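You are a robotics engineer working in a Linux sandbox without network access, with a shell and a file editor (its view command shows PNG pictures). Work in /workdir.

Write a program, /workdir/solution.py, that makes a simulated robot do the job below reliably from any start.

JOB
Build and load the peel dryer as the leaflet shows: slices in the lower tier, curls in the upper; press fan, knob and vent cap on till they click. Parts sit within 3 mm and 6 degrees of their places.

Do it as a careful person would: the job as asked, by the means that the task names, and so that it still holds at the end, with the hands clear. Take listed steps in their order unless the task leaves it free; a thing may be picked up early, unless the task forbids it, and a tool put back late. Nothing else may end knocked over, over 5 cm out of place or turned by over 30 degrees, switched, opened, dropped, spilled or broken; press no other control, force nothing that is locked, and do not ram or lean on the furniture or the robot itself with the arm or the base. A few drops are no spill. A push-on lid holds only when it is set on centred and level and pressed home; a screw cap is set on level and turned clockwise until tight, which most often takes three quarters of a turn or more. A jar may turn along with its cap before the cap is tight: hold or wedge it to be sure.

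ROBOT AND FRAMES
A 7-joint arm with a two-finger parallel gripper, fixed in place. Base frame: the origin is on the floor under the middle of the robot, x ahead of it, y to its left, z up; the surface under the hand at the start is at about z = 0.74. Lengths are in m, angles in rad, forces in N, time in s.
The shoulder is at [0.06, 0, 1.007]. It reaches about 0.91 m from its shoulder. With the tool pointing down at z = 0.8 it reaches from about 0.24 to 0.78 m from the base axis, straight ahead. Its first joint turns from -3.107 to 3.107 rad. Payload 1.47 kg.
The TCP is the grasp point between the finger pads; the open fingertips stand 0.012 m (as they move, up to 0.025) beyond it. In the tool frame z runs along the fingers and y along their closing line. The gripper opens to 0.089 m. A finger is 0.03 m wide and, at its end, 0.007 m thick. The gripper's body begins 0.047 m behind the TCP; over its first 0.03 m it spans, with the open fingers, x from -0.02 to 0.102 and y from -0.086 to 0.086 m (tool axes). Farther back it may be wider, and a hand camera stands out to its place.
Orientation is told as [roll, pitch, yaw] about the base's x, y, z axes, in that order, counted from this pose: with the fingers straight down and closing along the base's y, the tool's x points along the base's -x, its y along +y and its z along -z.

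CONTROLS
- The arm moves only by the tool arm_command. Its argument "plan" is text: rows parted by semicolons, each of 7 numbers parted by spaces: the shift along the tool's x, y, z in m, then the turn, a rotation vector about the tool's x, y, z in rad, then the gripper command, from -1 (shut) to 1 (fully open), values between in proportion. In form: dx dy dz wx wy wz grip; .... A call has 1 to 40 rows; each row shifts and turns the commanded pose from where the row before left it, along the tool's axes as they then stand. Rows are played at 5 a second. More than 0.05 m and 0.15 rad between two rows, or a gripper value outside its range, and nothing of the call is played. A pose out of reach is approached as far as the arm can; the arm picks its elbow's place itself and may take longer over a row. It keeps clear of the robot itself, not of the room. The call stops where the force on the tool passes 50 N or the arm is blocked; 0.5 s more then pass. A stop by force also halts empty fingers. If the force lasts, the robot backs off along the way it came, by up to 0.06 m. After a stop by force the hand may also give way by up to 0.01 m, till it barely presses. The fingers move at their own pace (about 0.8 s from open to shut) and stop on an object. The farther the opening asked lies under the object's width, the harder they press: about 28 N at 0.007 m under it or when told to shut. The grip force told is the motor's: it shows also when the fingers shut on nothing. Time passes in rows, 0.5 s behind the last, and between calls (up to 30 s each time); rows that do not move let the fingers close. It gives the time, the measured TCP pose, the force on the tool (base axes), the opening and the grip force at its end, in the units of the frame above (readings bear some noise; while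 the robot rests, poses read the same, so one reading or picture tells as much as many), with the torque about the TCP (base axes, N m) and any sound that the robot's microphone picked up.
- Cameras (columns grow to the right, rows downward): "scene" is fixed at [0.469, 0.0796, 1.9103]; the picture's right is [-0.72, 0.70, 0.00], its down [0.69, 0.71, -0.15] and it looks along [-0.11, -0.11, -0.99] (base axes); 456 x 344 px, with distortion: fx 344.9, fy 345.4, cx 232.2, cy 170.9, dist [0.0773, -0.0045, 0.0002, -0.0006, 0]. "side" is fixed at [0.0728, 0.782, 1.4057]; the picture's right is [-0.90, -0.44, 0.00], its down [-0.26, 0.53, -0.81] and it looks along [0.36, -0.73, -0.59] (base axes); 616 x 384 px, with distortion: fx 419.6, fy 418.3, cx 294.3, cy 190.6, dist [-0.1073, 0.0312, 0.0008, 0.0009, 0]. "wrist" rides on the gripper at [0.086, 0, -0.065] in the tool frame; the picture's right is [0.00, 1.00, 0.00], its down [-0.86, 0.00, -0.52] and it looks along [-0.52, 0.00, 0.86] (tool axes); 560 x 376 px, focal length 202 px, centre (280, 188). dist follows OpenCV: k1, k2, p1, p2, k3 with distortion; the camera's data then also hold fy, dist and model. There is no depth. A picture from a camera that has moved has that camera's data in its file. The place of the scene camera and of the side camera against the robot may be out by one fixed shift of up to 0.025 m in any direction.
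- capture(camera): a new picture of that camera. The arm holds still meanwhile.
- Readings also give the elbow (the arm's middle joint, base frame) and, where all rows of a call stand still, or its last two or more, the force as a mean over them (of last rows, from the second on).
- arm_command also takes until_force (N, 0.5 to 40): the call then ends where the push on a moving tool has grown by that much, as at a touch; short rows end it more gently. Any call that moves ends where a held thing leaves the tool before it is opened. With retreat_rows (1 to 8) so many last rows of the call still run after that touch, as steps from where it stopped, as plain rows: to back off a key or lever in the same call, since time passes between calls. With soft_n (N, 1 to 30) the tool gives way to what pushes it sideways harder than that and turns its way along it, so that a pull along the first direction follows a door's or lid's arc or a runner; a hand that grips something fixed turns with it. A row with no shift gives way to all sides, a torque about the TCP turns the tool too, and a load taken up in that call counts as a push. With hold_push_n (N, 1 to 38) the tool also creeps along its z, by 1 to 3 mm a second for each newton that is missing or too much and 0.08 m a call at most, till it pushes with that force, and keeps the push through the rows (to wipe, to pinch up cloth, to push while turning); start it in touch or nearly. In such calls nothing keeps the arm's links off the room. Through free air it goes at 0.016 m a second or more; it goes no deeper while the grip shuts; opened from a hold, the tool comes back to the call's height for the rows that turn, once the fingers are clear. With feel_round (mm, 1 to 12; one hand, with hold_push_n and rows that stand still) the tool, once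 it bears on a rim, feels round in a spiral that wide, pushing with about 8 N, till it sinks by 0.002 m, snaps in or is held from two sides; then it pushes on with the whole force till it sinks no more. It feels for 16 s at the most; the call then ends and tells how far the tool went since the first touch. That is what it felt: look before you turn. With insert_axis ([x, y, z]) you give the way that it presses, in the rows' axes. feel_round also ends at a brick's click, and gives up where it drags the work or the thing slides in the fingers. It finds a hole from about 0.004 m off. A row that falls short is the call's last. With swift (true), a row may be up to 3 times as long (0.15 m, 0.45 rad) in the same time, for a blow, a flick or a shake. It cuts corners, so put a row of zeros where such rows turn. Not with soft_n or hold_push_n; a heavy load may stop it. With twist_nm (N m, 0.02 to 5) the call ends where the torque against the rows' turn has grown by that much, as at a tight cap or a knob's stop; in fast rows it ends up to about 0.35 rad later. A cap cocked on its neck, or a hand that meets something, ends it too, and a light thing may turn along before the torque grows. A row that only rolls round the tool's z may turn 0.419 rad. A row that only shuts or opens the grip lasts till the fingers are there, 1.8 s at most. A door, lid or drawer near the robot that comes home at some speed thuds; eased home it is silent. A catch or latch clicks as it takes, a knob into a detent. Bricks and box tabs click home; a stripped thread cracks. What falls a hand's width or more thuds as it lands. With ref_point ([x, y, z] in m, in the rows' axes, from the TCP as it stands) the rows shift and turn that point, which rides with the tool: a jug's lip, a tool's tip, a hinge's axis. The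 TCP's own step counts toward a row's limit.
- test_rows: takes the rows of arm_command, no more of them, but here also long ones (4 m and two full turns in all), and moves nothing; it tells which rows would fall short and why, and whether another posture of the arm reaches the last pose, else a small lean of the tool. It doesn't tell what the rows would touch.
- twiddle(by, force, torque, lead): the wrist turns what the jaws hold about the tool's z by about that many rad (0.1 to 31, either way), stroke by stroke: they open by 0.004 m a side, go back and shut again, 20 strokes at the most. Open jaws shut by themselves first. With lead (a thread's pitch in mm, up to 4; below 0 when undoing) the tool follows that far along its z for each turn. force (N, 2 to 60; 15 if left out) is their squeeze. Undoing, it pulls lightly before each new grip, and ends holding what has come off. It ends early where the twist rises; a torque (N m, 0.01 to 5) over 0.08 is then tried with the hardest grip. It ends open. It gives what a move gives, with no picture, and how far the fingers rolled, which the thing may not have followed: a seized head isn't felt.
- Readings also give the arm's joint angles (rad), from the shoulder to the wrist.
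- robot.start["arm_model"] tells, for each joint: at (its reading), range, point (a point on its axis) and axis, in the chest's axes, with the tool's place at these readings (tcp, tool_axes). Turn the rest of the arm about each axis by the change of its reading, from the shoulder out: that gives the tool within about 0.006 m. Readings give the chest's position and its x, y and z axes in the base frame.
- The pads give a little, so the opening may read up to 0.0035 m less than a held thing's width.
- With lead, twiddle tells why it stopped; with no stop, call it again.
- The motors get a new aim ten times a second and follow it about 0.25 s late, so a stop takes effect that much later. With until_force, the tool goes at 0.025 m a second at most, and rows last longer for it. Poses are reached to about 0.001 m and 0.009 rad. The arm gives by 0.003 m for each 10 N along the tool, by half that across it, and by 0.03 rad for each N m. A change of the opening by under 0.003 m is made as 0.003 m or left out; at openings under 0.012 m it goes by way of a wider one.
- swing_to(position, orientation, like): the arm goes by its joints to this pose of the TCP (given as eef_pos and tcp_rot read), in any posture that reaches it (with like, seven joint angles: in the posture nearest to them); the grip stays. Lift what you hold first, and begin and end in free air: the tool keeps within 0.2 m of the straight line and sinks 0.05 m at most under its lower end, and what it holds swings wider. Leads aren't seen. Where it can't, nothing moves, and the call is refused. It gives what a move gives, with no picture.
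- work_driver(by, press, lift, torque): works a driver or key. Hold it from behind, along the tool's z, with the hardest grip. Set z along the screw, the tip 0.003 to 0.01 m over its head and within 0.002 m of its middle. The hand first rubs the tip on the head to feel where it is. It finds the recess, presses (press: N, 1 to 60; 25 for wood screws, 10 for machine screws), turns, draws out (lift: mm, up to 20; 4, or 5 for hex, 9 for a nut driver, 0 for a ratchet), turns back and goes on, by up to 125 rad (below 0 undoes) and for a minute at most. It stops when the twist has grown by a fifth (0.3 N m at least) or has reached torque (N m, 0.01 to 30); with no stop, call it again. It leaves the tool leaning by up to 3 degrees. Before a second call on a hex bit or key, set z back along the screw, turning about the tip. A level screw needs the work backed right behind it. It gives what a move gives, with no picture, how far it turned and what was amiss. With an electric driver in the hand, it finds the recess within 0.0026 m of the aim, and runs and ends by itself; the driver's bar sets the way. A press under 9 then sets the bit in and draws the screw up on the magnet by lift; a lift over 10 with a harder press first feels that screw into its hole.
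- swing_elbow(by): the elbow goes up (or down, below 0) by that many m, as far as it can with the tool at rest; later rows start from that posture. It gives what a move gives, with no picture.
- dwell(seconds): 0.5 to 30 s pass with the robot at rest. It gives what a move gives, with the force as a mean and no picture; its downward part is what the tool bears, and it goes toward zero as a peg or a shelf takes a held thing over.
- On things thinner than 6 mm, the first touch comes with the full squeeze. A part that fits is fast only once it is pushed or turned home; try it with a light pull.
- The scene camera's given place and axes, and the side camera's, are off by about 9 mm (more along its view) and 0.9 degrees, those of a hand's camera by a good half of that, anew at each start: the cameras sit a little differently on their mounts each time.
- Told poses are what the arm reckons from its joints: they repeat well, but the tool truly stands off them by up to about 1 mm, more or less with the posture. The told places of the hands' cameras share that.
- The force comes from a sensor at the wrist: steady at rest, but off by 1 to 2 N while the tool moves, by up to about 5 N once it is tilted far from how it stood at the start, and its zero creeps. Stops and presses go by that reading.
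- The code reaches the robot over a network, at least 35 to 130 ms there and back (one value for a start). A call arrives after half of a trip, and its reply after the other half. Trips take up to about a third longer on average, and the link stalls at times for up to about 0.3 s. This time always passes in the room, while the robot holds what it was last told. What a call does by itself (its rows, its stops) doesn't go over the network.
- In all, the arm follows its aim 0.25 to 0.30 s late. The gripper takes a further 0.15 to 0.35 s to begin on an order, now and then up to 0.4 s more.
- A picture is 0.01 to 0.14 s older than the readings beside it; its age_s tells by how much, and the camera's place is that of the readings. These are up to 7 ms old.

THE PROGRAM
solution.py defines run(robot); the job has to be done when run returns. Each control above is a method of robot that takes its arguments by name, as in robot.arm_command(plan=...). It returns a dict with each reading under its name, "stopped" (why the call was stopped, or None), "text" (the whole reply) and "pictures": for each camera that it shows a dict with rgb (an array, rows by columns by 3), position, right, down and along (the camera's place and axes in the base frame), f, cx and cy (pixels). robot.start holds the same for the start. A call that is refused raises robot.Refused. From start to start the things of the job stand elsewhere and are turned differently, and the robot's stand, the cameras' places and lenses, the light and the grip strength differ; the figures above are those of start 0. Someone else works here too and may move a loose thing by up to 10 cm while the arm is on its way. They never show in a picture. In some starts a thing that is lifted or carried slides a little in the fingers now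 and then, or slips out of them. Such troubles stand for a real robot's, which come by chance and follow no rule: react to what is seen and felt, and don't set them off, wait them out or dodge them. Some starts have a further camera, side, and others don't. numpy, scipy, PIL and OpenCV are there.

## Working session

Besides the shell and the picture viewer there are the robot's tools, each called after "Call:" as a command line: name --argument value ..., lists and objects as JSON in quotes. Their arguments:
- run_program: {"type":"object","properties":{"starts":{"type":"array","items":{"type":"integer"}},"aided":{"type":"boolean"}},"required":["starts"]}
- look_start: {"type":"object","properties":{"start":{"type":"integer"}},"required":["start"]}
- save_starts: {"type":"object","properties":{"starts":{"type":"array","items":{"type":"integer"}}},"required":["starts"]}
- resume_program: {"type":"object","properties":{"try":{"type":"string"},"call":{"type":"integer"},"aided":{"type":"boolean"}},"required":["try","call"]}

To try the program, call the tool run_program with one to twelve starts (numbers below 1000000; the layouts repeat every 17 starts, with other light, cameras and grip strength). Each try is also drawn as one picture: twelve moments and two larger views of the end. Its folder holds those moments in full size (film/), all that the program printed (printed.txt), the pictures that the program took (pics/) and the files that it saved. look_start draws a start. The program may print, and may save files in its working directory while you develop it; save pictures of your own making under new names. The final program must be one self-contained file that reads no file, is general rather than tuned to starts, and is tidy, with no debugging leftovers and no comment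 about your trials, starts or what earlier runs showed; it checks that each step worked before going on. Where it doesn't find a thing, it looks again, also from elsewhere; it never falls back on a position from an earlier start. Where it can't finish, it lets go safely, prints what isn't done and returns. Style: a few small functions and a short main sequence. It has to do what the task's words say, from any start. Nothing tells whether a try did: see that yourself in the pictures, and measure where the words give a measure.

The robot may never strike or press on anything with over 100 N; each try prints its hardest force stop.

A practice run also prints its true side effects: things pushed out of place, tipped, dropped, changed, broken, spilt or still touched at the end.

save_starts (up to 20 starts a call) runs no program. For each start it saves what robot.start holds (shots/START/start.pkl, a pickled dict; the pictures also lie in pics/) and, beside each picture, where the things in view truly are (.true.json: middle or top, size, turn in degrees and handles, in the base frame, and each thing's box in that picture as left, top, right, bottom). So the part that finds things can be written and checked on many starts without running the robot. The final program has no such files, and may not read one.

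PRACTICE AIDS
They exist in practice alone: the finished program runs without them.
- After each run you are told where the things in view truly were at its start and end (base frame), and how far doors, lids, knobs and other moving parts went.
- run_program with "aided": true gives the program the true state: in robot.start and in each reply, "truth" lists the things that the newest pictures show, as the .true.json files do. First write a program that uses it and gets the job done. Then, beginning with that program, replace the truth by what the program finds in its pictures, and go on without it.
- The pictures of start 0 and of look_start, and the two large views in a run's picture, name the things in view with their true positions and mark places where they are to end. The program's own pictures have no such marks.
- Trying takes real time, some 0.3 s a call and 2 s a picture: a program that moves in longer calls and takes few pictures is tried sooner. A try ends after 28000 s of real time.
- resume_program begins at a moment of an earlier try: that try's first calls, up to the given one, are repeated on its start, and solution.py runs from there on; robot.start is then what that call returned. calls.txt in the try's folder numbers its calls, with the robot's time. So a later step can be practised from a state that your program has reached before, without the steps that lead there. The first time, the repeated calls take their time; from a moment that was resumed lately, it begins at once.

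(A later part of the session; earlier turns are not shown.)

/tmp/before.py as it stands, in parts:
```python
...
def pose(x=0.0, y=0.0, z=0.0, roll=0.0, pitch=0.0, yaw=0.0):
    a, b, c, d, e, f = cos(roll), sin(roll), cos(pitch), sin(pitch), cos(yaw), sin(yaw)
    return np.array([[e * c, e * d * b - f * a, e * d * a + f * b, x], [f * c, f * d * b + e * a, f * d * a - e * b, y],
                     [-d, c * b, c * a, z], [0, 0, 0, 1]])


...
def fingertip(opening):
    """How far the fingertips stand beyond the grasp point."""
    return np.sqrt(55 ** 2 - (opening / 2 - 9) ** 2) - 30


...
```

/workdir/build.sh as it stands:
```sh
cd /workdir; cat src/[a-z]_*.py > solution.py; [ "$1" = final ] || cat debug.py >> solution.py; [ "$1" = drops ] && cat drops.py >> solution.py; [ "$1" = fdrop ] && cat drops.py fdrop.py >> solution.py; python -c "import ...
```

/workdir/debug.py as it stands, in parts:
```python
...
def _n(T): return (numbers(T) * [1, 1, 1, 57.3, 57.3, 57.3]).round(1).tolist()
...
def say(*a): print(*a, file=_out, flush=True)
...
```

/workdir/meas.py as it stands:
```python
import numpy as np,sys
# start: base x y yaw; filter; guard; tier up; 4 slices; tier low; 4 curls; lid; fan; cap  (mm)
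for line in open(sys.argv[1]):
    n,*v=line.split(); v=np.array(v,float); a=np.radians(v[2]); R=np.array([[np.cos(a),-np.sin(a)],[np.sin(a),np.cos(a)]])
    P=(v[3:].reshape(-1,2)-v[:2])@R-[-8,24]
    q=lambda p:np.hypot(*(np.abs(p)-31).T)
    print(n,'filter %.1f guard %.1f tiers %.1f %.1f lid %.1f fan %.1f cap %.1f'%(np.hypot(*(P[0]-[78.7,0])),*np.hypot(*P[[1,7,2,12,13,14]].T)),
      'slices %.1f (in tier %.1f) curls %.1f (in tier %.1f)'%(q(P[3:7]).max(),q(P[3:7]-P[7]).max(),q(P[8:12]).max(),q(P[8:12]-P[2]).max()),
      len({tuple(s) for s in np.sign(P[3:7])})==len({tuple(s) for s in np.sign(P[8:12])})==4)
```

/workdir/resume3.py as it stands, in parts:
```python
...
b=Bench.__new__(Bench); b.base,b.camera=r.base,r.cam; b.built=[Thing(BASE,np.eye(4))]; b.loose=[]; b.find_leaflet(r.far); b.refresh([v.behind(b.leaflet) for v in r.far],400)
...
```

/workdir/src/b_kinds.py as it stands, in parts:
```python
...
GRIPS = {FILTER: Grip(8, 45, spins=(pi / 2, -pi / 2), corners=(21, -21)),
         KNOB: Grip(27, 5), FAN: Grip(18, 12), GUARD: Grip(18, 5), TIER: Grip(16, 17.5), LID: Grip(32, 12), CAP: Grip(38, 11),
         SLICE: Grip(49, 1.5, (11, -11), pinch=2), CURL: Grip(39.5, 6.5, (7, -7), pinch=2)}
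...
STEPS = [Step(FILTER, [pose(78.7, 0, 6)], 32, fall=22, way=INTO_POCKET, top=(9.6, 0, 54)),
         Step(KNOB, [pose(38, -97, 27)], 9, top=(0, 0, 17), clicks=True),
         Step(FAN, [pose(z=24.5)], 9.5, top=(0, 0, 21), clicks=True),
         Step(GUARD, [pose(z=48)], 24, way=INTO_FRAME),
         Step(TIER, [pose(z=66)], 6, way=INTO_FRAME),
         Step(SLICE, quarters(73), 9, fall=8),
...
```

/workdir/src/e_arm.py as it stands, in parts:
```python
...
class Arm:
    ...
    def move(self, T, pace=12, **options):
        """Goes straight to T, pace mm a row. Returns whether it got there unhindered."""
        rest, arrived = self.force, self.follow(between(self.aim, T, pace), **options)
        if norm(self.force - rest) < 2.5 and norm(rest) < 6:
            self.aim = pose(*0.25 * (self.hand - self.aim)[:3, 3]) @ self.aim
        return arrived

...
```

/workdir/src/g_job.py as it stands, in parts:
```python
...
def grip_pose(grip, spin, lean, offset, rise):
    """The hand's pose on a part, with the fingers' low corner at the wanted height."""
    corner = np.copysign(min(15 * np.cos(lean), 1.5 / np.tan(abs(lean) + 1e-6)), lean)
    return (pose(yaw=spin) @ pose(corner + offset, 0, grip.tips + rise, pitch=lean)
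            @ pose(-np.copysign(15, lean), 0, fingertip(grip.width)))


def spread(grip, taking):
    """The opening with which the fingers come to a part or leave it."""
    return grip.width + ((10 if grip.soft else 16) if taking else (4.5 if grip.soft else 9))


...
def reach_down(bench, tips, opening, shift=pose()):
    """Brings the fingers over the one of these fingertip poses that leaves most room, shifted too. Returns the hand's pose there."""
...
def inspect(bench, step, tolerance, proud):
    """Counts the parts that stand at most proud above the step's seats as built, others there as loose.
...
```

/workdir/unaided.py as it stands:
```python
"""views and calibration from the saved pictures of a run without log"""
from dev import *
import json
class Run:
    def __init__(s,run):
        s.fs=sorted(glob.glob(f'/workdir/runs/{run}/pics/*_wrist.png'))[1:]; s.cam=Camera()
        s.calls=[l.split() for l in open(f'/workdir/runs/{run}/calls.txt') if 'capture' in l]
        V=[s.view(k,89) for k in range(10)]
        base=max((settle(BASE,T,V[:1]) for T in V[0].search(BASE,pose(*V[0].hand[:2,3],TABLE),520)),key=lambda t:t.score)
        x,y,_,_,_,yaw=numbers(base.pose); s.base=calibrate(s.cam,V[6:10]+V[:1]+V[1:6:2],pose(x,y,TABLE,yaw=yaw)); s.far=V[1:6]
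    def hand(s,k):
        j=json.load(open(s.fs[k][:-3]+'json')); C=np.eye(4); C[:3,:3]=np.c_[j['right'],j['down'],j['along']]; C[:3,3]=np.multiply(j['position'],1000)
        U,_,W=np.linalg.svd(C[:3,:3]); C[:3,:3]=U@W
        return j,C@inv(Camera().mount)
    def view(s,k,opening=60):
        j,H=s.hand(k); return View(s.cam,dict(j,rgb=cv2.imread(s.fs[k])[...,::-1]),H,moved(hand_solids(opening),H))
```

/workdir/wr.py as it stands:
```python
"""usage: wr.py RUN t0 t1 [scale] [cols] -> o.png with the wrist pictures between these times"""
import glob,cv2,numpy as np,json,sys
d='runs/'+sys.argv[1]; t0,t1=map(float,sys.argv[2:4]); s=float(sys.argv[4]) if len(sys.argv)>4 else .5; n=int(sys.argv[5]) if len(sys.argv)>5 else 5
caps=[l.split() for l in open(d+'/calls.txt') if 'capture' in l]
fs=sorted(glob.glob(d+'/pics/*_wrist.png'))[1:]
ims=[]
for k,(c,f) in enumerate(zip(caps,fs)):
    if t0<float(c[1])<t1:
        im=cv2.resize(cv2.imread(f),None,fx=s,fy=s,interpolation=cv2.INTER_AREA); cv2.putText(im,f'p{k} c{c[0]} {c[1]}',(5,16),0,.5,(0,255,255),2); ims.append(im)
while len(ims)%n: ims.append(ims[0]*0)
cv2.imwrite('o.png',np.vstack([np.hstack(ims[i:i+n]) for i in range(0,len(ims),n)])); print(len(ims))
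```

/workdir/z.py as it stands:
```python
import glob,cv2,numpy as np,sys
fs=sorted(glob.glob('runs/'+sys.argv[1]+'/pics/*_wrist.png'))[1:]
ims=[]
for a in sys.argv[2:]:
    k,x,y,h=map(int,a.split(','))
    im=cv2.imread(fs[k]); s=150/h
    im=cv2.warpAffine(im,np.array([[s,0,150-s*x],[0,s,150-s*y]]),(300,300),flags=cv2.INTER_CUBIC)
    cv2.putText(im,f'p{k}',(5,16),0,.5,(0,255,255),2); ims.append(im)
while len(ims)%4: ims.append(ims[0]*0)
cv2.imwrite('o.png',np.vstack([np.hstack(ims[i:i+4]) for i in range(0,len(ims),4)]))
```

```bash
cd /workdir && cat runs/061_start213/printed.txt; grep EXP runs/061_start213/log.txt | sed 's/np.float64//g' | sort -k4,4n -k2,3 -s
```

```text
EXP ((-31.0), (31.0)) 14 0 shift [0.2 0.7] error [-0.4 -0.7]
EXP ((-31.0), (31.0)) 14 30 shift [-0.4 -0.3] error [-0.2  0.1]
EXP ((-31.0), (31.0)) 14 60 shift [ 2.6 -0.9] error [-1.4 -0.2]
EXP ((-31.0), (31.0)) 14 90 shift [1.7 0.3] error [-0.9 -0.4]
EXP ((-31.0), (31.0)) 14 120 shift [2.2 2.5] error [1.2 0.4]
EXP ((-31.0), (31.0)) 14 150 shift [-0.7 -0.4] error [-1.3 -0.8]
EXP ((31.0), (-31.0)) 14 0 shift [-0.3 -0.6] error [ 0.8 -0. ]
EXP ((31.0), (-31.0)) 14 30 shift [2.1 1.4] error [-0.3 -1.4]
EXP ((31.0), (-31.0)) 14 60 shift [1.4 1.8] error [2.9 1.1]
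EXP ((31.0), (-31.0)) 14 90 shift [-1.6  1.9] error [0.8 0.2]
EXP ((31.0), (-31.0)) 14 120 shift [1.7 1.8] error [1.9 3.1]
EXP ((31.0), (-31.0)) 14 150 shift [-0.9 -0. ] error [0.5 0.1]
EXP ((31.0), (31.0)) 14 0 shift [ 1.5 -1.6] error [-2.  -0.4]
EXP ((31.0), (31.0)) 14 30 shift [7.3 0.6] error [-3.6 -0.8]
EXP ((31.0), (31.0)) 14 60 shift [2.4 1.5] error [-1.8 -0.9]
EXP ((31.0), (31.0)) 14 90 shift [2.3 2.2] error [ 1.6 -0.9]
EXP ((31.0), (31.0)) 14 120 shift [ 0.9 -0.2] error [-0.4 -0.1]
EXP ((31.0), (31.0)) 14 150 shift [-0.6 -1.2] error [-0.4  0.3]
EXP ((-31.0), (31.0)) 18 0 shift [-0.3  0.5] error [ 0.2 -0.5]
EXP ((-31.0), (31.0)) 18 30 shift [2.1 0.5] error [-3.3 -0.9]
EXP ((-31.0), (31.0)) 18 60 shift [-0.4  0.8] error [ 0.3 -0.2]
EXP ((-31.0), (31.0)) 18 90 shift [1.6 0.2] error [-4.  -2.2]
EXP ((-31.0), (31.0)) 18 120 shift [-0.1  0.1] error [0.2 0.2]
EXP ((-31.0), (31.0)) 18 150 shift [1.4 0.1] error [-1.5 -0.5]
EXP ((31.0), (-31.0)) 18 0 shift [ 0.7 -1. ] error [-1.6 -0.3]
EXP ((31.0), (-31.0)) 18 30 shift [-0.9  0.4] error [-0.2 -1.1]
EXP ((31.0), (-31.0)) 18 60 shift [1.2 0.8] error [ 0.4 -0.7]
EXP ((31.0), (-31.0)) 18 90 shift [ 0.2 -2.2] error [-0.9 -0.6]
EXP ((31.0), (-31.0)) 18 120 shift [-0.4 -0.3] error [0.7 0.5]
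EXP ((31.0), (-31.0)) 18 150 shift [-0.6 -3. ] error [-1.6 -0.3]
EXP ((31.0), (31.0)) 18 0 shift [0.5 0.3] error [-6.3 -1.3]
EXP ((31.0), (31.0)) 18 30 shift [1.8 1.6] error [-1.6 -1. ]
EXP ((31.0), (31.0)) 18 60 shift [ 1.  -1.6] error [-1.6 -0.4]
EXP ((31.0), (31.0)) 18 90 shift [-0.7 -1.2] error [-1.1  1.1]
EXP ((31.0), (31.0)) 18 120 shift [3.2 2.3] error [-0.3  0.1]
EXP ((31.0), (31.0)) 18 150 shift [-0.3  1.8] error [-1.1 -0.9]
EXP ((-31.0), (31.0)) 22 0 shift [-1.1  0.3] error [ 0.4 -0.4]
EXP ((-31.0), (31.0)) 22 30 shift [0.8 1.1] error [-1.1 -0.7]
EXP ((-31.0), (31.0)) 22 60 shift [2.4 1.1] error [-1.6 -1. ]
EXP ((-31.0), (31.0)) 22 90 shift [-0.8 -0.1] error [-0.  0.]
EXP ((-31.0), (31.0)) 22 120 shift [ 0.4 -1. ] error [ 0.  -0.1]
EXP ((-31.0), (31.0)) 22 150 shift [0.8 0.9] error [-0.7 -0.1]
EXP ((31.0), (-31.0)) 22 0 shift [ 1.1 -0.2] error [-1.2  0.5]
EXP ((31.0), (-31.0)) 22 30 shift [-1.2  2.1] error [ 0.5 -1. ]
EXP ((31.0), (-31.0)) 22 60 shift [-3.4 -1.1] error [-0.1 -2.1]
EXP ((31.0), (-31.0)) 22 90 shift [-1.6 -1.3] error [0.9 1.3]
EXP ((31.0), (-31.0)) 22 120 shift [-2. -3.] error [-1.3 -0.6]
EXP ((31.0), (-31.0)) 22 150 shift [1.  0.8] error [0.2 1.3]
EXP ((31.0), (31.0)) 22 0 shift [0.7 1.6] error [-1.1 -1.5]
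EXP ((31.0), (31.0)) 22 30 shift [3.8 0.9] error [-2.8 -0.1]
EXP ((31.0), (31.0)) 22 60 shift [ 0.8 -0. ] error [-0.1  0.5]
EXP ((31.0), (31.0)) 22 90 shift [-1.4  0.7] error [-0.8 -0.1]
EXP ((31.0), (31.0)) 22 120 shift [ 0.7 -1. ] error [-2.6 -0.6]
EXP ((31.0), (31.0)) 22 150 shift [ 1.8 -1.1] error [0.2 0.1]
```

```bash
cd /workdir && cat > x3.py <<'E'
def shift_by_sides(bench, thing, place):
    arm, grip = bench.arm, GRIPS[thing.kind]
    shift, opening = pose(*(place - thing.pose)[:2, 3]), spread(grip, False) + 1
    tips = [thing.pose @ grip_pose(grip, spin, 0, offset, 0) @ pose(z=fingertip(grip.width) * -1) for spin, offset in product(grip.spins, grip.offsets)]
    hand = reach_down(bench, tips, opening, shift)
    if arm.move(hand, 3, until_force=3):
        arm.grip(grip.width - grip.pinch)
        arm.move(pose(z=1.5) @ shift @ arm.aim, 0.5)
        arm.grip(opening)
    arm.move(pose(z=60) @ arm.aim, 5)
def main(b):
    step, rng, last = STEPS[7], np.random.default_rng(1), {}
    for n in range(9):
        awry = inspect(b, step, -1, 4)
        for thing, seat in awry:
            key, at = tuple(seat[:2, 3].tolist()), (inv(b.base) @ thing.pose)[:2, 3]
            if key in last: say('EXP', key, 'shift', last[key][1].round(1), 'error', (at - last[key][0] - last[key][1]).round(1), last[key][2])
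            if n == 8: continue
            a = rng.uniform(0, 2 * pi); goal = seat[:2, 3] + (n % 2) * 2.2 * np.array([cos(a), sin(a)])
            b.built = [other for other in b.built if other.pose is not seat]
            try: shift_by_sides(b, thing, b.base @ pose(*goal)); last[key] = (at, goal - at, _n(inv(b.base) @ b.arm.hand)[5])
            except Trouble as t: last.pop(key, 0); say('EXP', key, 'trouble', t, at)
E
python resume3.py 058_start213 7 x3.py
```

```text
(no output)
```

Call:
resume_program --try "058_start213" --call 631 --aided true

```text
start 213: the program ran to its end; ended at 1139 s after 55 calls; force stops 0; side effects: none; picture: runs/062_start213/film.png
truly, at the start (base frame, m): peel dryer base middle [0.525, 0.06, 0.776], turned -90.0 degrees; air filter middle [0.57, -0.325, 0.775], turned -89.0 degrees; fan guard middle [0.374, 0.257, 0.756], turned -90.0 degrees; drying tier middle [0.349, 0.478, 0.768], turned -45.0 degrees; mandarin slice middle [0.362, -0.082, 0.759], turned -89.0 degrees; mandarin slice middle [0.363, -0.162, 0.759], turned -89.0 degrees; mandarin slice middle [0.364, -0.242, 0.759], turned -89.0 degrees; mandarin slice middle [0.365, -0.322, 0.759], turned -89.0 degrees; drying tier middle [0.522, 0.248, 0.768], turned -90.0 degrees; peel curl middle [0.286, -0.083, 0.757], turned -97.0 degrees; peel curl middle [0.467, -0.121, 0.759], turned 3.0 degrees; peel curl middle [0.475, -0.182, 0.759], turned -144.0 degrees; peel curl middle [0.297, -0.183, 0.759], turned -5.0 degrees; dryer lid middle [0.576, 0.453, 0.759], turned 136.0 degrees; fan middle [0.596, -0.103, 0.758], turned 2.0 degrees; vent cap middle [0.59, -0.172, 0.758], turned 4.0 degrees
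truly, at the end (base frame, m): peel dryer base middle [0.525, 0.06, 0.776], turned -90.0 degrees; fan guard middle [0.55, 0.069, 0.796], turned -90.0 degrees; drying tier middle [0.549, 0.068, 0.86], turned -90.0 degrees; mandarin slice middle [0.518, 0.037, 0.816], turned 31.0 degrees; mandarin slice middle [0.58, 0.098, 0.816], turned -45.0 degrees; mandarin slice middle [0.58, 0.037, 0.816], turned -90.0 degrees; mandarin slice middle [0.518, 0.099, 0.816], turned -90.0 degrees; drying tier middle [0.549, 0.067, 0.826], turned -90.0 degrees; peel curl middle [0.287, -0.082, 0.757], turned -100.0 degrees; peel curl middle [0.579, 0.099, 0.857], turned 93.0 degrees; peel curl middle [0.517, 0.038, 0.857], turned -70.0 degrees; peel curl middle [0.58, 0.038, 0.857], turned 70.0 degrees; dryer lid middle [0.576, 0.453, 0.759], turned 136.0 degrees; vent cap middle [0.59, -0.172, 0.758], turned 4.0 degrees; timer knob middle [0.452, 0.03, 0.775], turned -11.0 degrees; peel dryer leaflet middle [0.765, 0.036, 0.873], turned -89.0 degrees
```

```bash
cd /workdir && d=$(ls -d runs/*_start213 | tail -1); cat $d/printed.txt; grep EXP $d/log.txt; grep 'grip 37.5' $d/log.txt | awk '{printf "%s/%s ",$4,$5}'
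```

```text
EXP (31.0, -31.0) trouble the fingers cannot reach the part [ 30.33710697 -30.451119  ]
EXP (31.0, 31.0) trouble the fingers cannot reach the part [30.4458839  32.26720814]
EXP (-31.0, 31.0) trouble the fingers cannot reach the part [-30.54588951  31.08491608]
EXP (31.0, 31.0) trouble the fingers cannot reach the part [30.44587014 32.19126838]
EXP (-31.0, 31.0) trouble the fingers cannot reach the part [-30.56921745  31.14254854]
EXP (31.0, -31.0) trouble the fingers cannot reach the part [ 30.47676621 -30.65572988]
EXP (31.0, 31.0) trouble the fingers cannot reach the part [30.48708744 32.16578338]
EXP (31.0, -31.0) trouble the fingers cannot reach the part [ 30.39743774 -30.5421137 ]
EXP (-31.0, 31.0) trouble the fingers cannot reach the part [-30.57718565  31.16195096]
EXP (31.0, -31.0) trouble the fingers cannot reach the part [ 30.45593763 -30.53833564]
EXP (31.0, 31.0) trouble the fingers cannot reach the part [30.45543008 32.20910058]
EXP (-31.0, 31.0) trouble the fingers cannot reach the part [-30.57738239  31.14161451]
EXP (31.0, -31.0) trouble the fingers cannot reach the part [ 30.46963305 -30.50929771]
EXP (-31.0, 31.0) trouble the fingers cannot reach the part [-30.63570349  31.10710894]
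EXP (31.0, 31.0) trouble the fingers cannot reach the part [30.43618504 32.1943465 ]
EXP (-31.0, 31.0) trouble the fingers cannot reach the part [-30.5798925   31.09092662]
EXP (31.0, -31.0) trouble the fingers cannot reach the part [ 30.33860801 -30.53786136]
EXP (31.0, 31.0) trouble the fingers cannot reach the part [30.34808897 32.28215144]
EXP (31.0, 31.0) trouble the fingers cannot reach the part [30.5070496  32.25182632]
EXP (-31.0, 31.0) trouble the fingers cannot reach the part [-30.62400206  31.18225353]
EXP (31.0, -31.0) trouble the fingers cannot reach the part [ 30.44729489 -30.47053627]
EXP (-31.0, 31.0) trouble the fingers cannot reach the part [-30.51049868  31.08239883]
EXP (31.0, -31.0) trouble the fingers cannot reach the part [ 30.40011742 -30.56863522]
EXP (31.0, 31.0) trouble the fingers cannot reach the part [30.46904665 32.20777312]
```

```bash
cd /workdir && sed -i 's/grip_pose(grip, spin, 0, offset, 0)/grip_pose(grip, spin, 0, offset, 2.6)/' x3.py && python resume3.py 058_start213 7 x3.py
```

```text
(no output)
```

Call:
resume_program --try "058_start213" --call 631 --aided true

```text
start 213: the program ran to its end; ended at 1498 s after 202 calls; force stops 0; side effects: none; picture: runs/063_start213/film.png
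truly, at the start (base frame, m): peel dryer base middle [0.525, 0.06, 0.776], turned -90.0 degrees; air filter middle [0.57, -0.325, 0.775], turned -89.0 degrees; fan guard middle [0.374, 0.257, 0.756], turned -90.0 degrees; drying tier middle [0.349, 0.478, 0.768], turned -45.0 degrees; mandarin slice middle [0.362, -0.082, 0.759], turned -89.0 degrees; mandarin slice middle [0.363, -0.162, 0.759], turned -89.0 degrees; mandarin slice middle [0.364, -0.242, 0.759], turned -89.0 degrees; mandarin slice middle [0.365, -0.322, 0.759], turned -89.0 degrees; drying tier middle [0.522, 0.248, 0.768], turned -90.0 degrees; peel curl middle [0.286, -0.083, 0.757], turned -97.0 degrees; peel curl middle [0.467, -0.121, 0.759], turned 3.0 degrees; peel curl middle [0.475, -0.182, 0.759], turned -144.0 degrees; peel curl middle [0.297, -0.183, 0.759], turned -5.0 degrees; dryer lid middle [0.576, 0.453, 0.759], turned 136.0 degrees; fan middle [0.596, -0.103, 0.758], turned 2.0 degrees; vent cap middle [0.59, -0.172, 0.758], turned 4.0 degrees
truly, at the end (base frame, m): peel dryer base middle [0.525, 0.06, 0.776], turned -90.0 degrees; fan guard middle [0.55, 0.069, 0.796], turned -90.0 degrees; drying tier middle [0.551, 0.068, 0.86], turned -90.0 degrees; mandarin slice middle [0.519, 0.037, 0.816], turned 31.0 degrees; mandarin slice middle [0.581, 0.098, 0.816], turned -45.0 degrees; mandarin slice middle [0.581, 0.037, 0.816], turned -90.0 degrees; mandarin slice middle [0.519, 0.098, 0.816], turned -90.0 degrees; drying tier middle [0.55, 0.067, 0.826], turned -90.0 degrees; peel curl middle [0.287, -0.082, 0.757], turned -100.0 degrees; peel curl middle [0.582, 0.097, 0.857], turned 91.0 degrees; peel curl middle [0.522, 0.037, 0.857], turned -73.0 degrees; peel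 curl middle [0.582, 0.039, 0.857], turned 73.0 degrees; dryer lid middle [0.576, 0.453, 0.759], turned 136.0 degrees; vent cap middle [0.59, -0.172, 0.758], turned 4.0 degrees; timer knob middle [0.452, 0.03, 0.775], turned -11.0 degrees; peel dryer leaflet middle [0.765, 0.036, 0.873], turned -89.0 degrees
```

```bash
cd /workdir && d=$(ls -d runs/*_start213 | tail -1); cat $d/printed.txt; grep EXP $d/log.txt | cut -c1-90; grep 'grip 37.5' $d/log.txt | awk '{printf "%s/%s ",$4,$5}'
```

```text
EXP (31.0, -31.0) shift [ 0.7 -0.5] error [-0.5  0.5] -45.1
EXP (31.0, -31.0) trouble the fingers cannot reach the part [ 30.5299525  -30.54583179]
EXP (-31.0, 31.0) shift [-0.5 -0.1] error [-0.   0.5] -45.2
EXP (-31.0, 31.0) trouble the fingers cannot reach the part [-31.03401051  31.45832262]
EXP (31.0, 31.0) shift [ 0.6 -1.3] error [-0.4 -0.8] -134.9
EXP (31.0, 31.0) shift [-1.6  1.8] error [-0.6 -0.3] -135.1
EXP (-31.0, 31.0) shift [-0.1 -0.4] error [0.4 0.6] -45.2
EXP (31.0, -31.0) shift [ 0.4 -0.5] error [-0.  -0.5] -45.0
EXP (31.0, -31.0) trouble the fingers cannot reach the part [ 30.99376148 -31.53011734]
EXP (31.0, 31.0) shift [ 2.5 -0.7] error [0.4 0.3] -134.9
EXP (-31.0, 31.0) shift [ 1.7 -0.2] error [-0.2  0.6] -45.2
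EXP (31.0, 31.0) shift [-2.5 -0.8] error [-0.5 -0.2] -134.9
EXP (31.0, 31.0) shift [2.6 0.7] error [-0.1 -1.9] -135.2
EXP (-31.0, 31.0) shift [-2. -1.] error [ 0.1 -1.1] -45.2
EXP (31.0, -31.0) shift [-0.   0.4] error [-1.2 -0.8] -45.2
EXP (-31.0, 31.0) shift [1.3 2.8] error [ 1.  -0.7] -44.9
EXP (31.0, -31.0) shift [-0.6  2.1] error [-0. -1.] -44.8
EXP (31.0, 31.0) shift [-2.   2.5] error [-0.1  0.6] -134.9
EXP (31.0, -31.0) shift [ 1.8 -0.3] error [-0.5  0.2] -44.9
EXP (31.0, 31.0) shift [ 2.2 -1.2] error [-0.6  0.5] -135.0
EXP (-31.0, 31.0) shift [-2.5 -0.9] error [0.7 1. ] -44.9
EXP (31.0, -31.0) shift [0.1 2. ] error [-0.2  0.6] -44.9
EXP (-31.0, 31.0) shift [ 1.5 -1.2] error [-0.1  0.5] -44.8
EXP (31.0, 31.0) shift [-1.6 -0.3] error [ 0.2 -0.3] -134.9
38.4/1.9 38.4/2.9 38.4/2.4 38.4/3.5 38.4/3.2 38.4/2.2 38.4/2.4 38.4/3.3 38.4/2.6 39.9/0.0 45.6/2.2 38.4/2.6 42.0/1.6 38.4/2.4 38.1/2.2 46.5/0.1 38.1/2.4 45.9/0.1 38.1/2.6 43.5/1.4 38.1/2.0 
```

```bash
cd /workdir; cat > m058.txt <<'E'
207 422 18 -89 448 -51 446 28 446 27 416 -5 475 58 478 -3 415 57 446 26 415 57 476 58 477 -4 416 -5 445 27 446 27 445 27
209 372 326 -44 440 295 383 350 383 349 383 394 428 350 385 306 338 348 383 350 385 304 382 394 428 349 340 347 382 349 383 349 382 349
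210 485 -35 -90 509 -105 508 -26 508 -27 477 4 539 -58 538 5 476 -57 508 -27 476 4 540 -58 538 5 477 -58 507 -27 509 -26 507 -27
211 428 373 -40 497 346 437 397 438 396 394 392 482 400 434 438 440 352 438 396 394 391 434 440 439 351 481 400 436 396 437 396 436 396
212 531 344 -36 601 322 539 369 539 368 582 375 496 361 532 411 546 324 539 368 496 362 583 373 545 325 534 411 538 368 538 368 538 368
214 487 -45 -89 512 -115 510 -36 510 -37 542 -68 478 -6 540 -6 479 -69 510 -37 539 -5 542 -68 478 -7 480 -70 510 -36 511 -37 510 -36
215 428 -28 -88 454 -97 452 -19 452 -20 485 -51 418 11 422 -53 481 13 452 -20 419 9 484 -50 481 13 422 -53 451 -19 451 -19 451 -19
216 466 -92 -89 491 -161 490 -83 491 -83 521 -51 522 -113 460 -113 459 -52 491 -83 461 -115 460 -52 522 -113 522 -51 490 -82 490 -83 490 -82
217 474 353 -45 541 321 485 377 486 377 531 377 442 376 485 420 487 332 486 376 529 377 442 377 485 332 486 420 485 377 485 376 485 377
218 394 419 -49 458 383 406 442 406 441 409 485 403 396 450 439 362 444 406 441 403 397 409 485 449 438 362 444 405 441 406 441 405 441
E
python meas.py m058.txt; awk '{printf "%s:%s:%s ",$1,$2,substr($4,1,3)}' runs/058_start217/calls.txt | tr ' ' '\n' | sed -n '235,345p' | tr '\n' ' '; python wr.py 058_start217 440 620 .5 5
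```

```text
207 filter 1.5 guard 1.6 tiers 0.4 0.6 lid 1.0 fan 0.6 cap 1.0 slices 1.3 (in tier 1.5) curls 0.7 (in tier 0.8) True
209 filter 1.0 guard 1.2 tiers 1.2 0.2 lid 0.9 fan 0.2 cap 0.9 slices 1.7 (in tier 1.7) curls 1.6 (in tier 1.7) True
210 filter 0.7 guard 1.4 tiers 1.0 1.0 lid 2.0 fan 1.0 cap 2.0 slices 2.2 (in tier 1.4) curls 2.2 (in tier 1.4) True
211 filter 0.6 guard 0.6 tiers 0.9 0.9 lid 1.4 fan 0.6 cap 1.4 slices 2.3 (in tier 1.8) curls 2.8 (in tier 3.1) True
212 filter 1.3 guard 1.0 tiers 0.4 0.4 lid 0.6 fan 0.6 cap 0.6 slices 1.0 (in tier 0.7) curls 2.3 (in tier 2.0) True
214 filter 0.4 guard 1.0 tiers 1.0 1.0 lid 1.0 fan 0.4 cap 1.0 slices 1.7 (in tier 0.7) curls 2.3 (in tier 1.5) True
215 filter 0.9 guard 0.3 tiers 0.9 0.9 lid 0.7 fan 0.7 cap 0.7 slices 2.3 (in tier 2.2) curls 1.8 (in tier 1.3) True
216 filter 1.3 guard 0.6 tiers 1.3 1.3 lid 1.6 fan 0.6 cap 1.6 slices 2.2 (in tier 1.6) curls 2.0 (in tier 0.8) True
217 filter 1.0 guard 1.4 tiers 0.8 1.5 lid 1.4 fan 0.5 cap 1.4 slices 2.3 (in tier 1.5) curls 1.5 (in tier 1.5) True
218 filter 1.7 guard 1.5 tiers 0.9 0.9 lid 1.9 fan 0.9 cap 1.9 slices 1.4 (in tier 1.3) curls 1.6 (in tier 0.7) True
235:441.3:dwe 236:441.4:cap 237:443.3:arm 238:445.1:arm 239:446.6:arm 240:447.9:swi 241:449.0:dwe 242:449.1:cap 243:450.4:swi 244:451.5:dwe 245:451.6:cap 246:455.5:swi 247:456.6:dwe 248:456.8:cap 249:460.1:arm 250:462.5:swi 251:463.7:dwe 252:463.8:cap 253:465.8:swi 254:469.4:arm 255:472.0:arm 256:473.6:arm 257:475.3:arm 258:476.7:arm 259:477.7:swi 260:479.0:swi 261:480.1:dwe 262:480.2:cap 263:481.4:swi 264:482.5:dwe 265:482.6:cap 266:486.2:swi 267:487.3:dwe 268:487.4:cap 269:489.7:arm 270:492.1:swi 271:493.2:dwe 272:493.4:cap 273:495.5:swi 274:499.2:arm 275:500.9:arm 276:502.8:arm 277:507.1:arm 278:508.7:arm 279:510.0:arm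 280:511.7:arm 281:513.1:arm 282:515.8:swi 283:516.9:dwe 284:517.0:cap 285:520.2:swi 286:521.3:dwe 287:521.5:cap 288:524.7:swi 289:525.8:dwe 290:525.9:cap 291:530.3:swi 292:531.4:dwe 293:531.5:cap 294:532.9:swi 295:534.0:dwe 296:534.2:cap 297:539.0:swi 298:540.1:dwe 299:540.2:cap 300:542.9:arm 301:545.1:swi 302:546.2:dwe 303:546.4:cap 304:548.4:swi 305:552.0:arm 306:554.8:arm 307:556.1:arm 308:565.7:arm 309:572.8:arm 310:574.1:swi 311:575.2:dwe 312:575.3:cap 313:578.3:arm 314:579.4:dwe 315:579.5:cap 316:581.5:arm 317:583.6:arm 318:585.3:arm 319:587.1:arm 320:588.6:arm 321:590.2:swi 322:591.3:dwe 323:591.6:cap 324:592.9:swi 325:594.0:dwe 326:594.1:cap 327:598.8:swi 328:599.9:dwe 329:600.0:cap 330:602.7:arm 331:604.9:swi 332:606.0:dwe 333:606.1:cap 334:608.0:swi 335:611.5:arm 336:613.1:arm 337:614.4:arm 338:623.1:arm 339:624.3:swi 340:625.4:dwe 341:625.5:cap 342:628.5:arm 343:629.6:dwe 344:629.7:cap 345:631.7:arm 25
```

View /workdir/o.png

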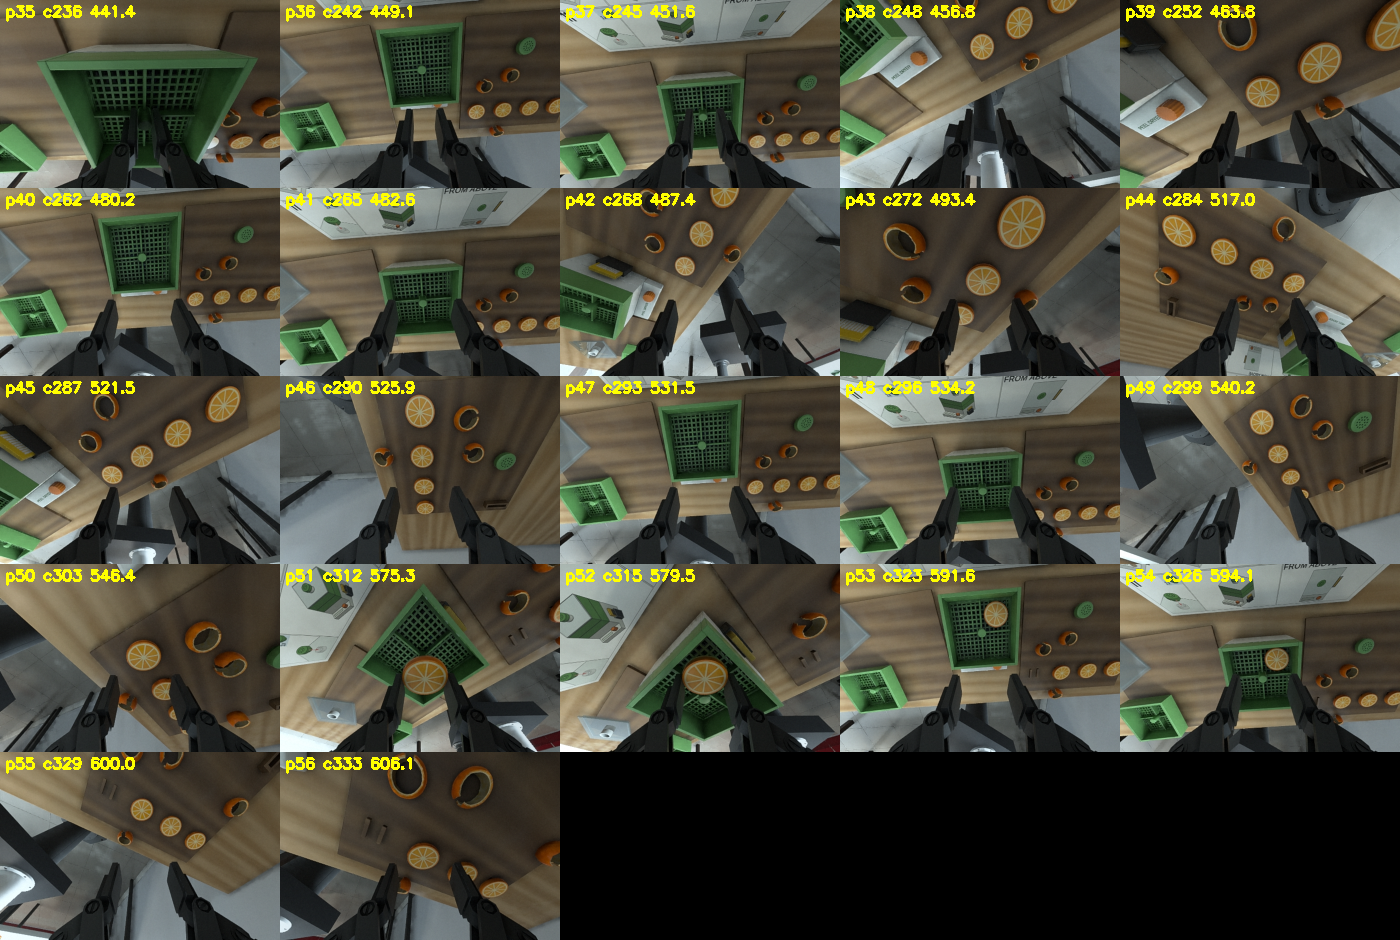

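```bash
cd /workdir && awk '{printf "%s:%s:%s ",$1,$2,substr($4,1,3)}' runs/058_start217/calls.txt | tr ' ' '\n' | sed -n '330,375p' | tr '\n' ' '; python z.py 058_start217 56,286,212,60 51,288,222,70 57,288,222,70 58,288,222,70 53,288,110,60 59,288,130,70 61,288,130,70 73,288,130,70
```

```text
330:602.7:arm 331:604.9:swi 332:606.0:dwe 333:606.1:cap 334:608.0:swi 335:611.5:arm 336:613.1:arm 337:614.4:arm 338:623.1:arm 339:624.3:swi 340:625.4:dwe 341:625.5:cap 342:628.5:arm 343:629.6:dwe 344:629.7:cap 345:631.7:arm 346:633.8:arm 347:635.6:arm 348:637.5:arm 349:638.9:arm 350:640.7:swi 351:641.8:dwe 352:641.9:cap 353:643.1:swi 354:644.2:dwe 355:644.3:cap 356:647.8:arm 357:648.9:swi 358:653.1:arm 359:657.9:arm 360:659.6:arm 361:662.9:arm 362:664.9:arm 363:666.0:swi 364:667.2:dwe 365:667.3:cap 366:668.5:swi 367:669.6:dwe 368:669.7:cap 369:674.6:swi 370:675.7:dwe 371:675.8:cap 372:678.9:arm 373:681.0:swi 374:682.0:dwe 375:682.2:cap 
```

View /workdir/o.png

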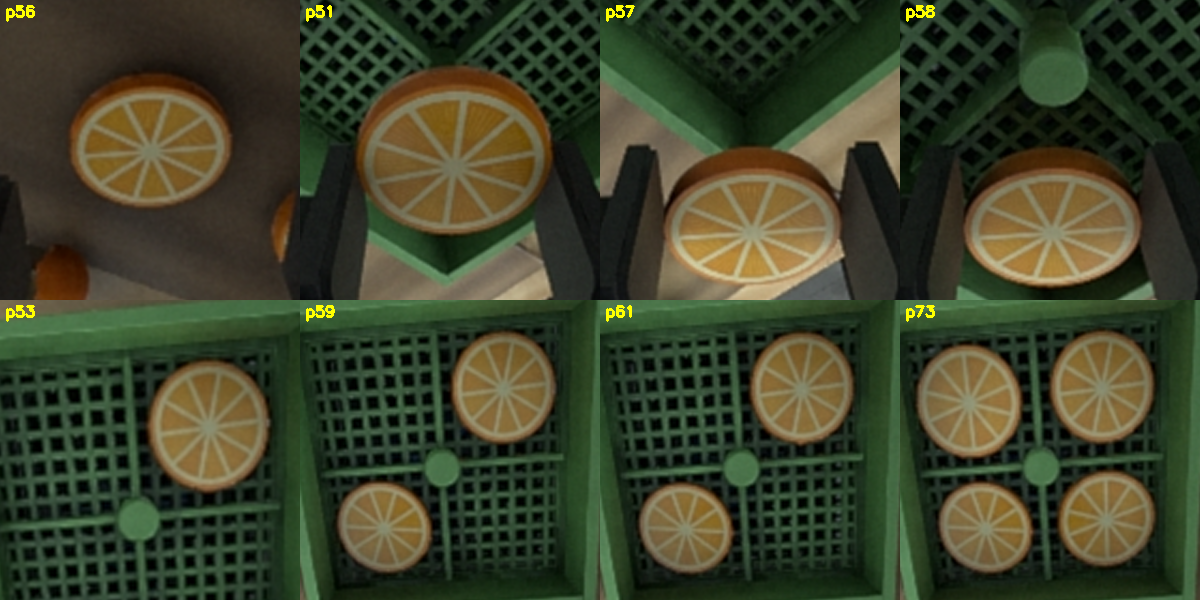

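```bash
cd /workdir && cat > solution.py <<'E'
def run(robot):
    s = robot.start
    print({k: s.get(k) for k in ('time', 'opening', 'grasp_force', 'stopped', 'heard')})
E
```

```text
(no output)
```

Call:
resume_program --try "058_start217" --call 335

```text
start 217: the program ran to its end; ended at 612 s after 0 calls; force stops 0; side effects: dryer slice1 broken; picture: runs/064_start217/film.png
truly, at the start (base frame, m): peel dryer base middle [0.474, 0.353, 0.776], turned -45.0 degrees; air filter middle [0.812, 0.132, 0.775], turned -45.0 degrees; fan guard middle [0.257, 0.4, 0.756], turned -41.0 degrees; drying tier middle [0.129, 0.513, 0.768], turned -41.0 degrees; mandarin slice middle [0.494, 0.161, 0.759], turned -45.0 degrees; mandarin slice middle [0.551, 0.104, 0.759], turned -45.0 degrees; mandarin slice middle [0.607, 0.047, 0.759], turned -45.0 degrees; mandarin slice middle [0.664, -0.009, 0.759], turned -45.0 degrees; drying tier middle [0.369, 0.528, 0.768], turned -41.0 degrees; peel curl middle [0.561, 0.206, 0.759], turned -117.0 degrees; peel curl middle [0.625, 0.178, 0.759], turned 25.0 degrees; peel curl middle [0.491, 0.047, 0.756], turned -103.0 degrees; peel curl middle [0.75, 0.052, 0.759], turned 76.0 degrees; dryer lid middle [0.227, 0.683, 0.759], turned 74.0 degrees; fan middle [0.643, 0.306, 0.758], turned -45.0 degrees; vent cap middle [0.69, 0.212, 0.758], turned 14.0 degrees
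truly, at the end (base frame, m): peel dryer base middle [0.474, 0.353, 0.776], turned -45.0 degrees; air filter middle [0.541, 0.321, 0.773], turned -45.0 degrees; fan guard middle [0.485, 0.377, 0.796], turned -45.0 degrees; drying tier middle [0.129, 0.513, 0.768], turned -41.0 degrees; mandarin slice middle [0.53, 0.377, 0.816], turned -149.0 degrees; mandarin slice middle [0.551, 0.103, 0.759], turned -47.0 degrees; mandarin slice middle [0.607, 0.047, 0.759], turned -45.0 degrees; mandarin slice middle [0.664, -0.009, 0.759], turned -45.0 degrees; drying tier middle [0.485, 0.376, 0.826], turned -45.0 degrees; peel curl middle [0.561, 0.206, 0.759], turned -117.0 degrees; peel curl middle [0.625, 0.178, 0.759], turned 25.0 degrees; peel curl middle [0.491, 0.047, 0.756], turned -103.0 degrees; peel curl middle [0.75, 0.052, 0.759], turned 76.0 degrees; dryer lid middle [0.227, 0.683, 0.759], turned 74.0 degrees; fan middle [0.485, 0.376, 0.775], turned -90.0 degrees; vent cap middle [0.69, 0.212, 0.758], turned 14.0 degrees
{'time': 611.5, 'opening': 0.0592, 'grasp_force': 0.0, 'stopped': None, 'heard': None}
```

Call:
resume_program --try "058_start217" --call 336

```text
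start 217: the program ran to its end; ended at 613 s after 0 calls; force stops 0; side effects: dryer slice1 broken; dryer slice1 is still touched; picture: runs/065_start217/film.png
truly, at the start (base frame, m): peel dryer base middle [0.474, 0.353, 0.776], turned -45.0 degrees; air filter middle [0.812, 0.132, 0.775], turned -45.0 degrees; fan guard middle [0.257, 0.4, 0.756], turned -41.0 degrees; drying tier middle [0.129, 0.513, 0.768], turned -41.0 degrees; mandarin slice middle [0.494, 0.161, 0.759], turned -45.0 degrees; mandarin slice middle [0.551, 0.104, 0.759], turned -45.0 degrees; mandarin slice middle [0.607, 0.047, 0.759], turned -45.0 degrees; mandarin slice middle [0.664, -0.009, 0.759], turned -45.0 degrees; drying tier middle [0.369, 0.528, 0.768], turned -41.0 degrees; peel curl middle [0.561, 0.206, 0.759], turned -117.0 degrees; peel curl middle [0.625, 0.178, 0.759], turned 25.0 degrees; peel curl middle [0.491, 0.047, 0.756], turned -103.0 degrees; peel curl middle [0.75, 0.052, 0.759], turned 76.0 degrees; dryer lid middle [0.227, 0.683, 0.759], turned 74.0 degrees; fan middle [0.643, 0.306, 0.758], turned -45.0 degrees; vent cap middle [0.69, 0.212, 0.758], turned 14.0 degrees
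truly, at the end (base frame, m): peel dryer base middle [0.474, 0.353, 0.776], turned -45.0 degrees; air filter middle [0.541, 0.321, 0.773], turned -45.0 degrees; fan guard middle [0.485, 0.377, 0.796], turned -45.0 degrees; drying tier middle [0.129, 0.513, 0.768], turned -41.0 degrees; mandarin slice middle [0.53, 0.377, 0.816], turned -149.0 degrees; mandarin slice middle [0.551, 0.103, 0.759], turned -47.0 degrees; mandarin slice middle [0.607, 0.047, 0.759], turned -45.0 degrees; mandarin slice middle [0.664, -0.009, 0.759], turned -45.0 degrees; drying tier middle [0.485, 0.376, 0.826], turned -45.0 degrees; peel curl middle [0.561, 0.206, 0.759], turned -117.0 degrees; peel curl middle [0.625, 0.178, 0.759], turned 25.0 degrees; peel curl middle [0.491, 0.047, 0.756], turned -103.0 degrees; peel curl middle [0.75, 0.052, 0.759], turned 76.0 degrees; dryer lid middle [0.227, 0.683, 0.759], turned 74.0 degrees; fan middle [0.485, 0.376, 0.775], turned -90.0 degrees; vent cap middle [0.69, 0.212, 0.758], turned 14.0 degrees
{'time': 613.1, 'opening': 0.0476, 'grasp_force': 3.8, 'stopped': None, 'heard': None}
```

Call:
resume_program --try "058_start217" --call 275

```text
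start 217: the program ran to its end; ended at 501 s after 0 calls; force stops 0; side effects: dryer slice1 is still touched; picture: runs/066_start217/film.png
truly, at the start (base frame, m): peel dryer base middle [0.474, 0.353, 0.776], turned -45.0 degrees; air filter middle [0.812, 0.132, 0.775], turned -45.0 degrees; fan guard middle [0.257, 0.4, 0.756], turned -41.0 degrees; drying tier middle [0.129, 0.513, 0.768], turned -41.0 degrees; mandarin slice middle [0.494, 0.161, 0.759], turned -45.0 degrees; mandarin slice middle [0.551, 0.104, 0.759], turned -45.0 degrees; mandarin slice middle [0.607, 0.047, 0.759], turned -45.0 degrees; mandarin slice middle [0.664, -0.009, 0.759], turned -45.0 degrees; drying tier middle [0.369, 0.528, 0.768], turned -41.0 degrees; peel curl middle [0.561, 0.206, 0.759], turned -117.0 degrees; peel curl middle [0.625, 0.178, 0.759], turned 25.0 degrees; peel curl middle [0.491, 0.047, 0.756], turned -103.0 degrees; peel curl middle [0.75, 0.052, 0.759], turned 76.0 degrees; dryer lid middle [0.227, 0.683, 0.759], turned 74.0 degrees; fan middle [0.643, 0.306, 0.758], turned -45.0 degrees; vent cap middle [0.69, 0.212, 0.758], turned 14.0 degrees
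truly, at the end (base frame, m): peel dryer base middle [0.474, 0.353, 0.776], turned -45.0 degrees; air filter middle [0.541, 0.321, 0.773], turned -45.0 degrees; fan guard middle [0.485, 0.377, 0.796], turned -45.0 degrees; drying tier middle [0.129, 0.513, 0.768], turned -41.0 degrees; mandarin slice middle [0.494, 0.161, 0.759], turned -45.0 degrees; mandarin slice middle [0.551, 0.104, 0.759], turned -45.0 degrees; mandarin slice middle [0.607, 0.047, 0.759], turned -45.0 degrees; mandarin slice middle [0.664, -0.009, 0.759], turned -45.0 degrees; drying tier middle [0.485, 0.376, 0.826], turned -45.0 degrees; peel curl middle [0.561, 0.206, 0.759], turned -117.0 degrees; peel curl middle [0.625, 0.178, 0.759], turned 25.0 degrees; peel curl middle [0.491, 0.047, 0.756], turned -103.0 degrees; peel curl middle [0.75, 0.052, 0.759], turned 76.0 degrees; dryer lid middle [0.227, 0.683, 0.759], turned 74.0 degrees; fan middle [0.485, 0.376, 0.775], turned -90.0 degrees; vent cap middle [0.69, 0.212, 0.758], turned 14.0 degrees
{'time': 500.9, 'opening': 0.0476, 'grasp_force': 4.8, 'stopped': None, 'heard': None}
```

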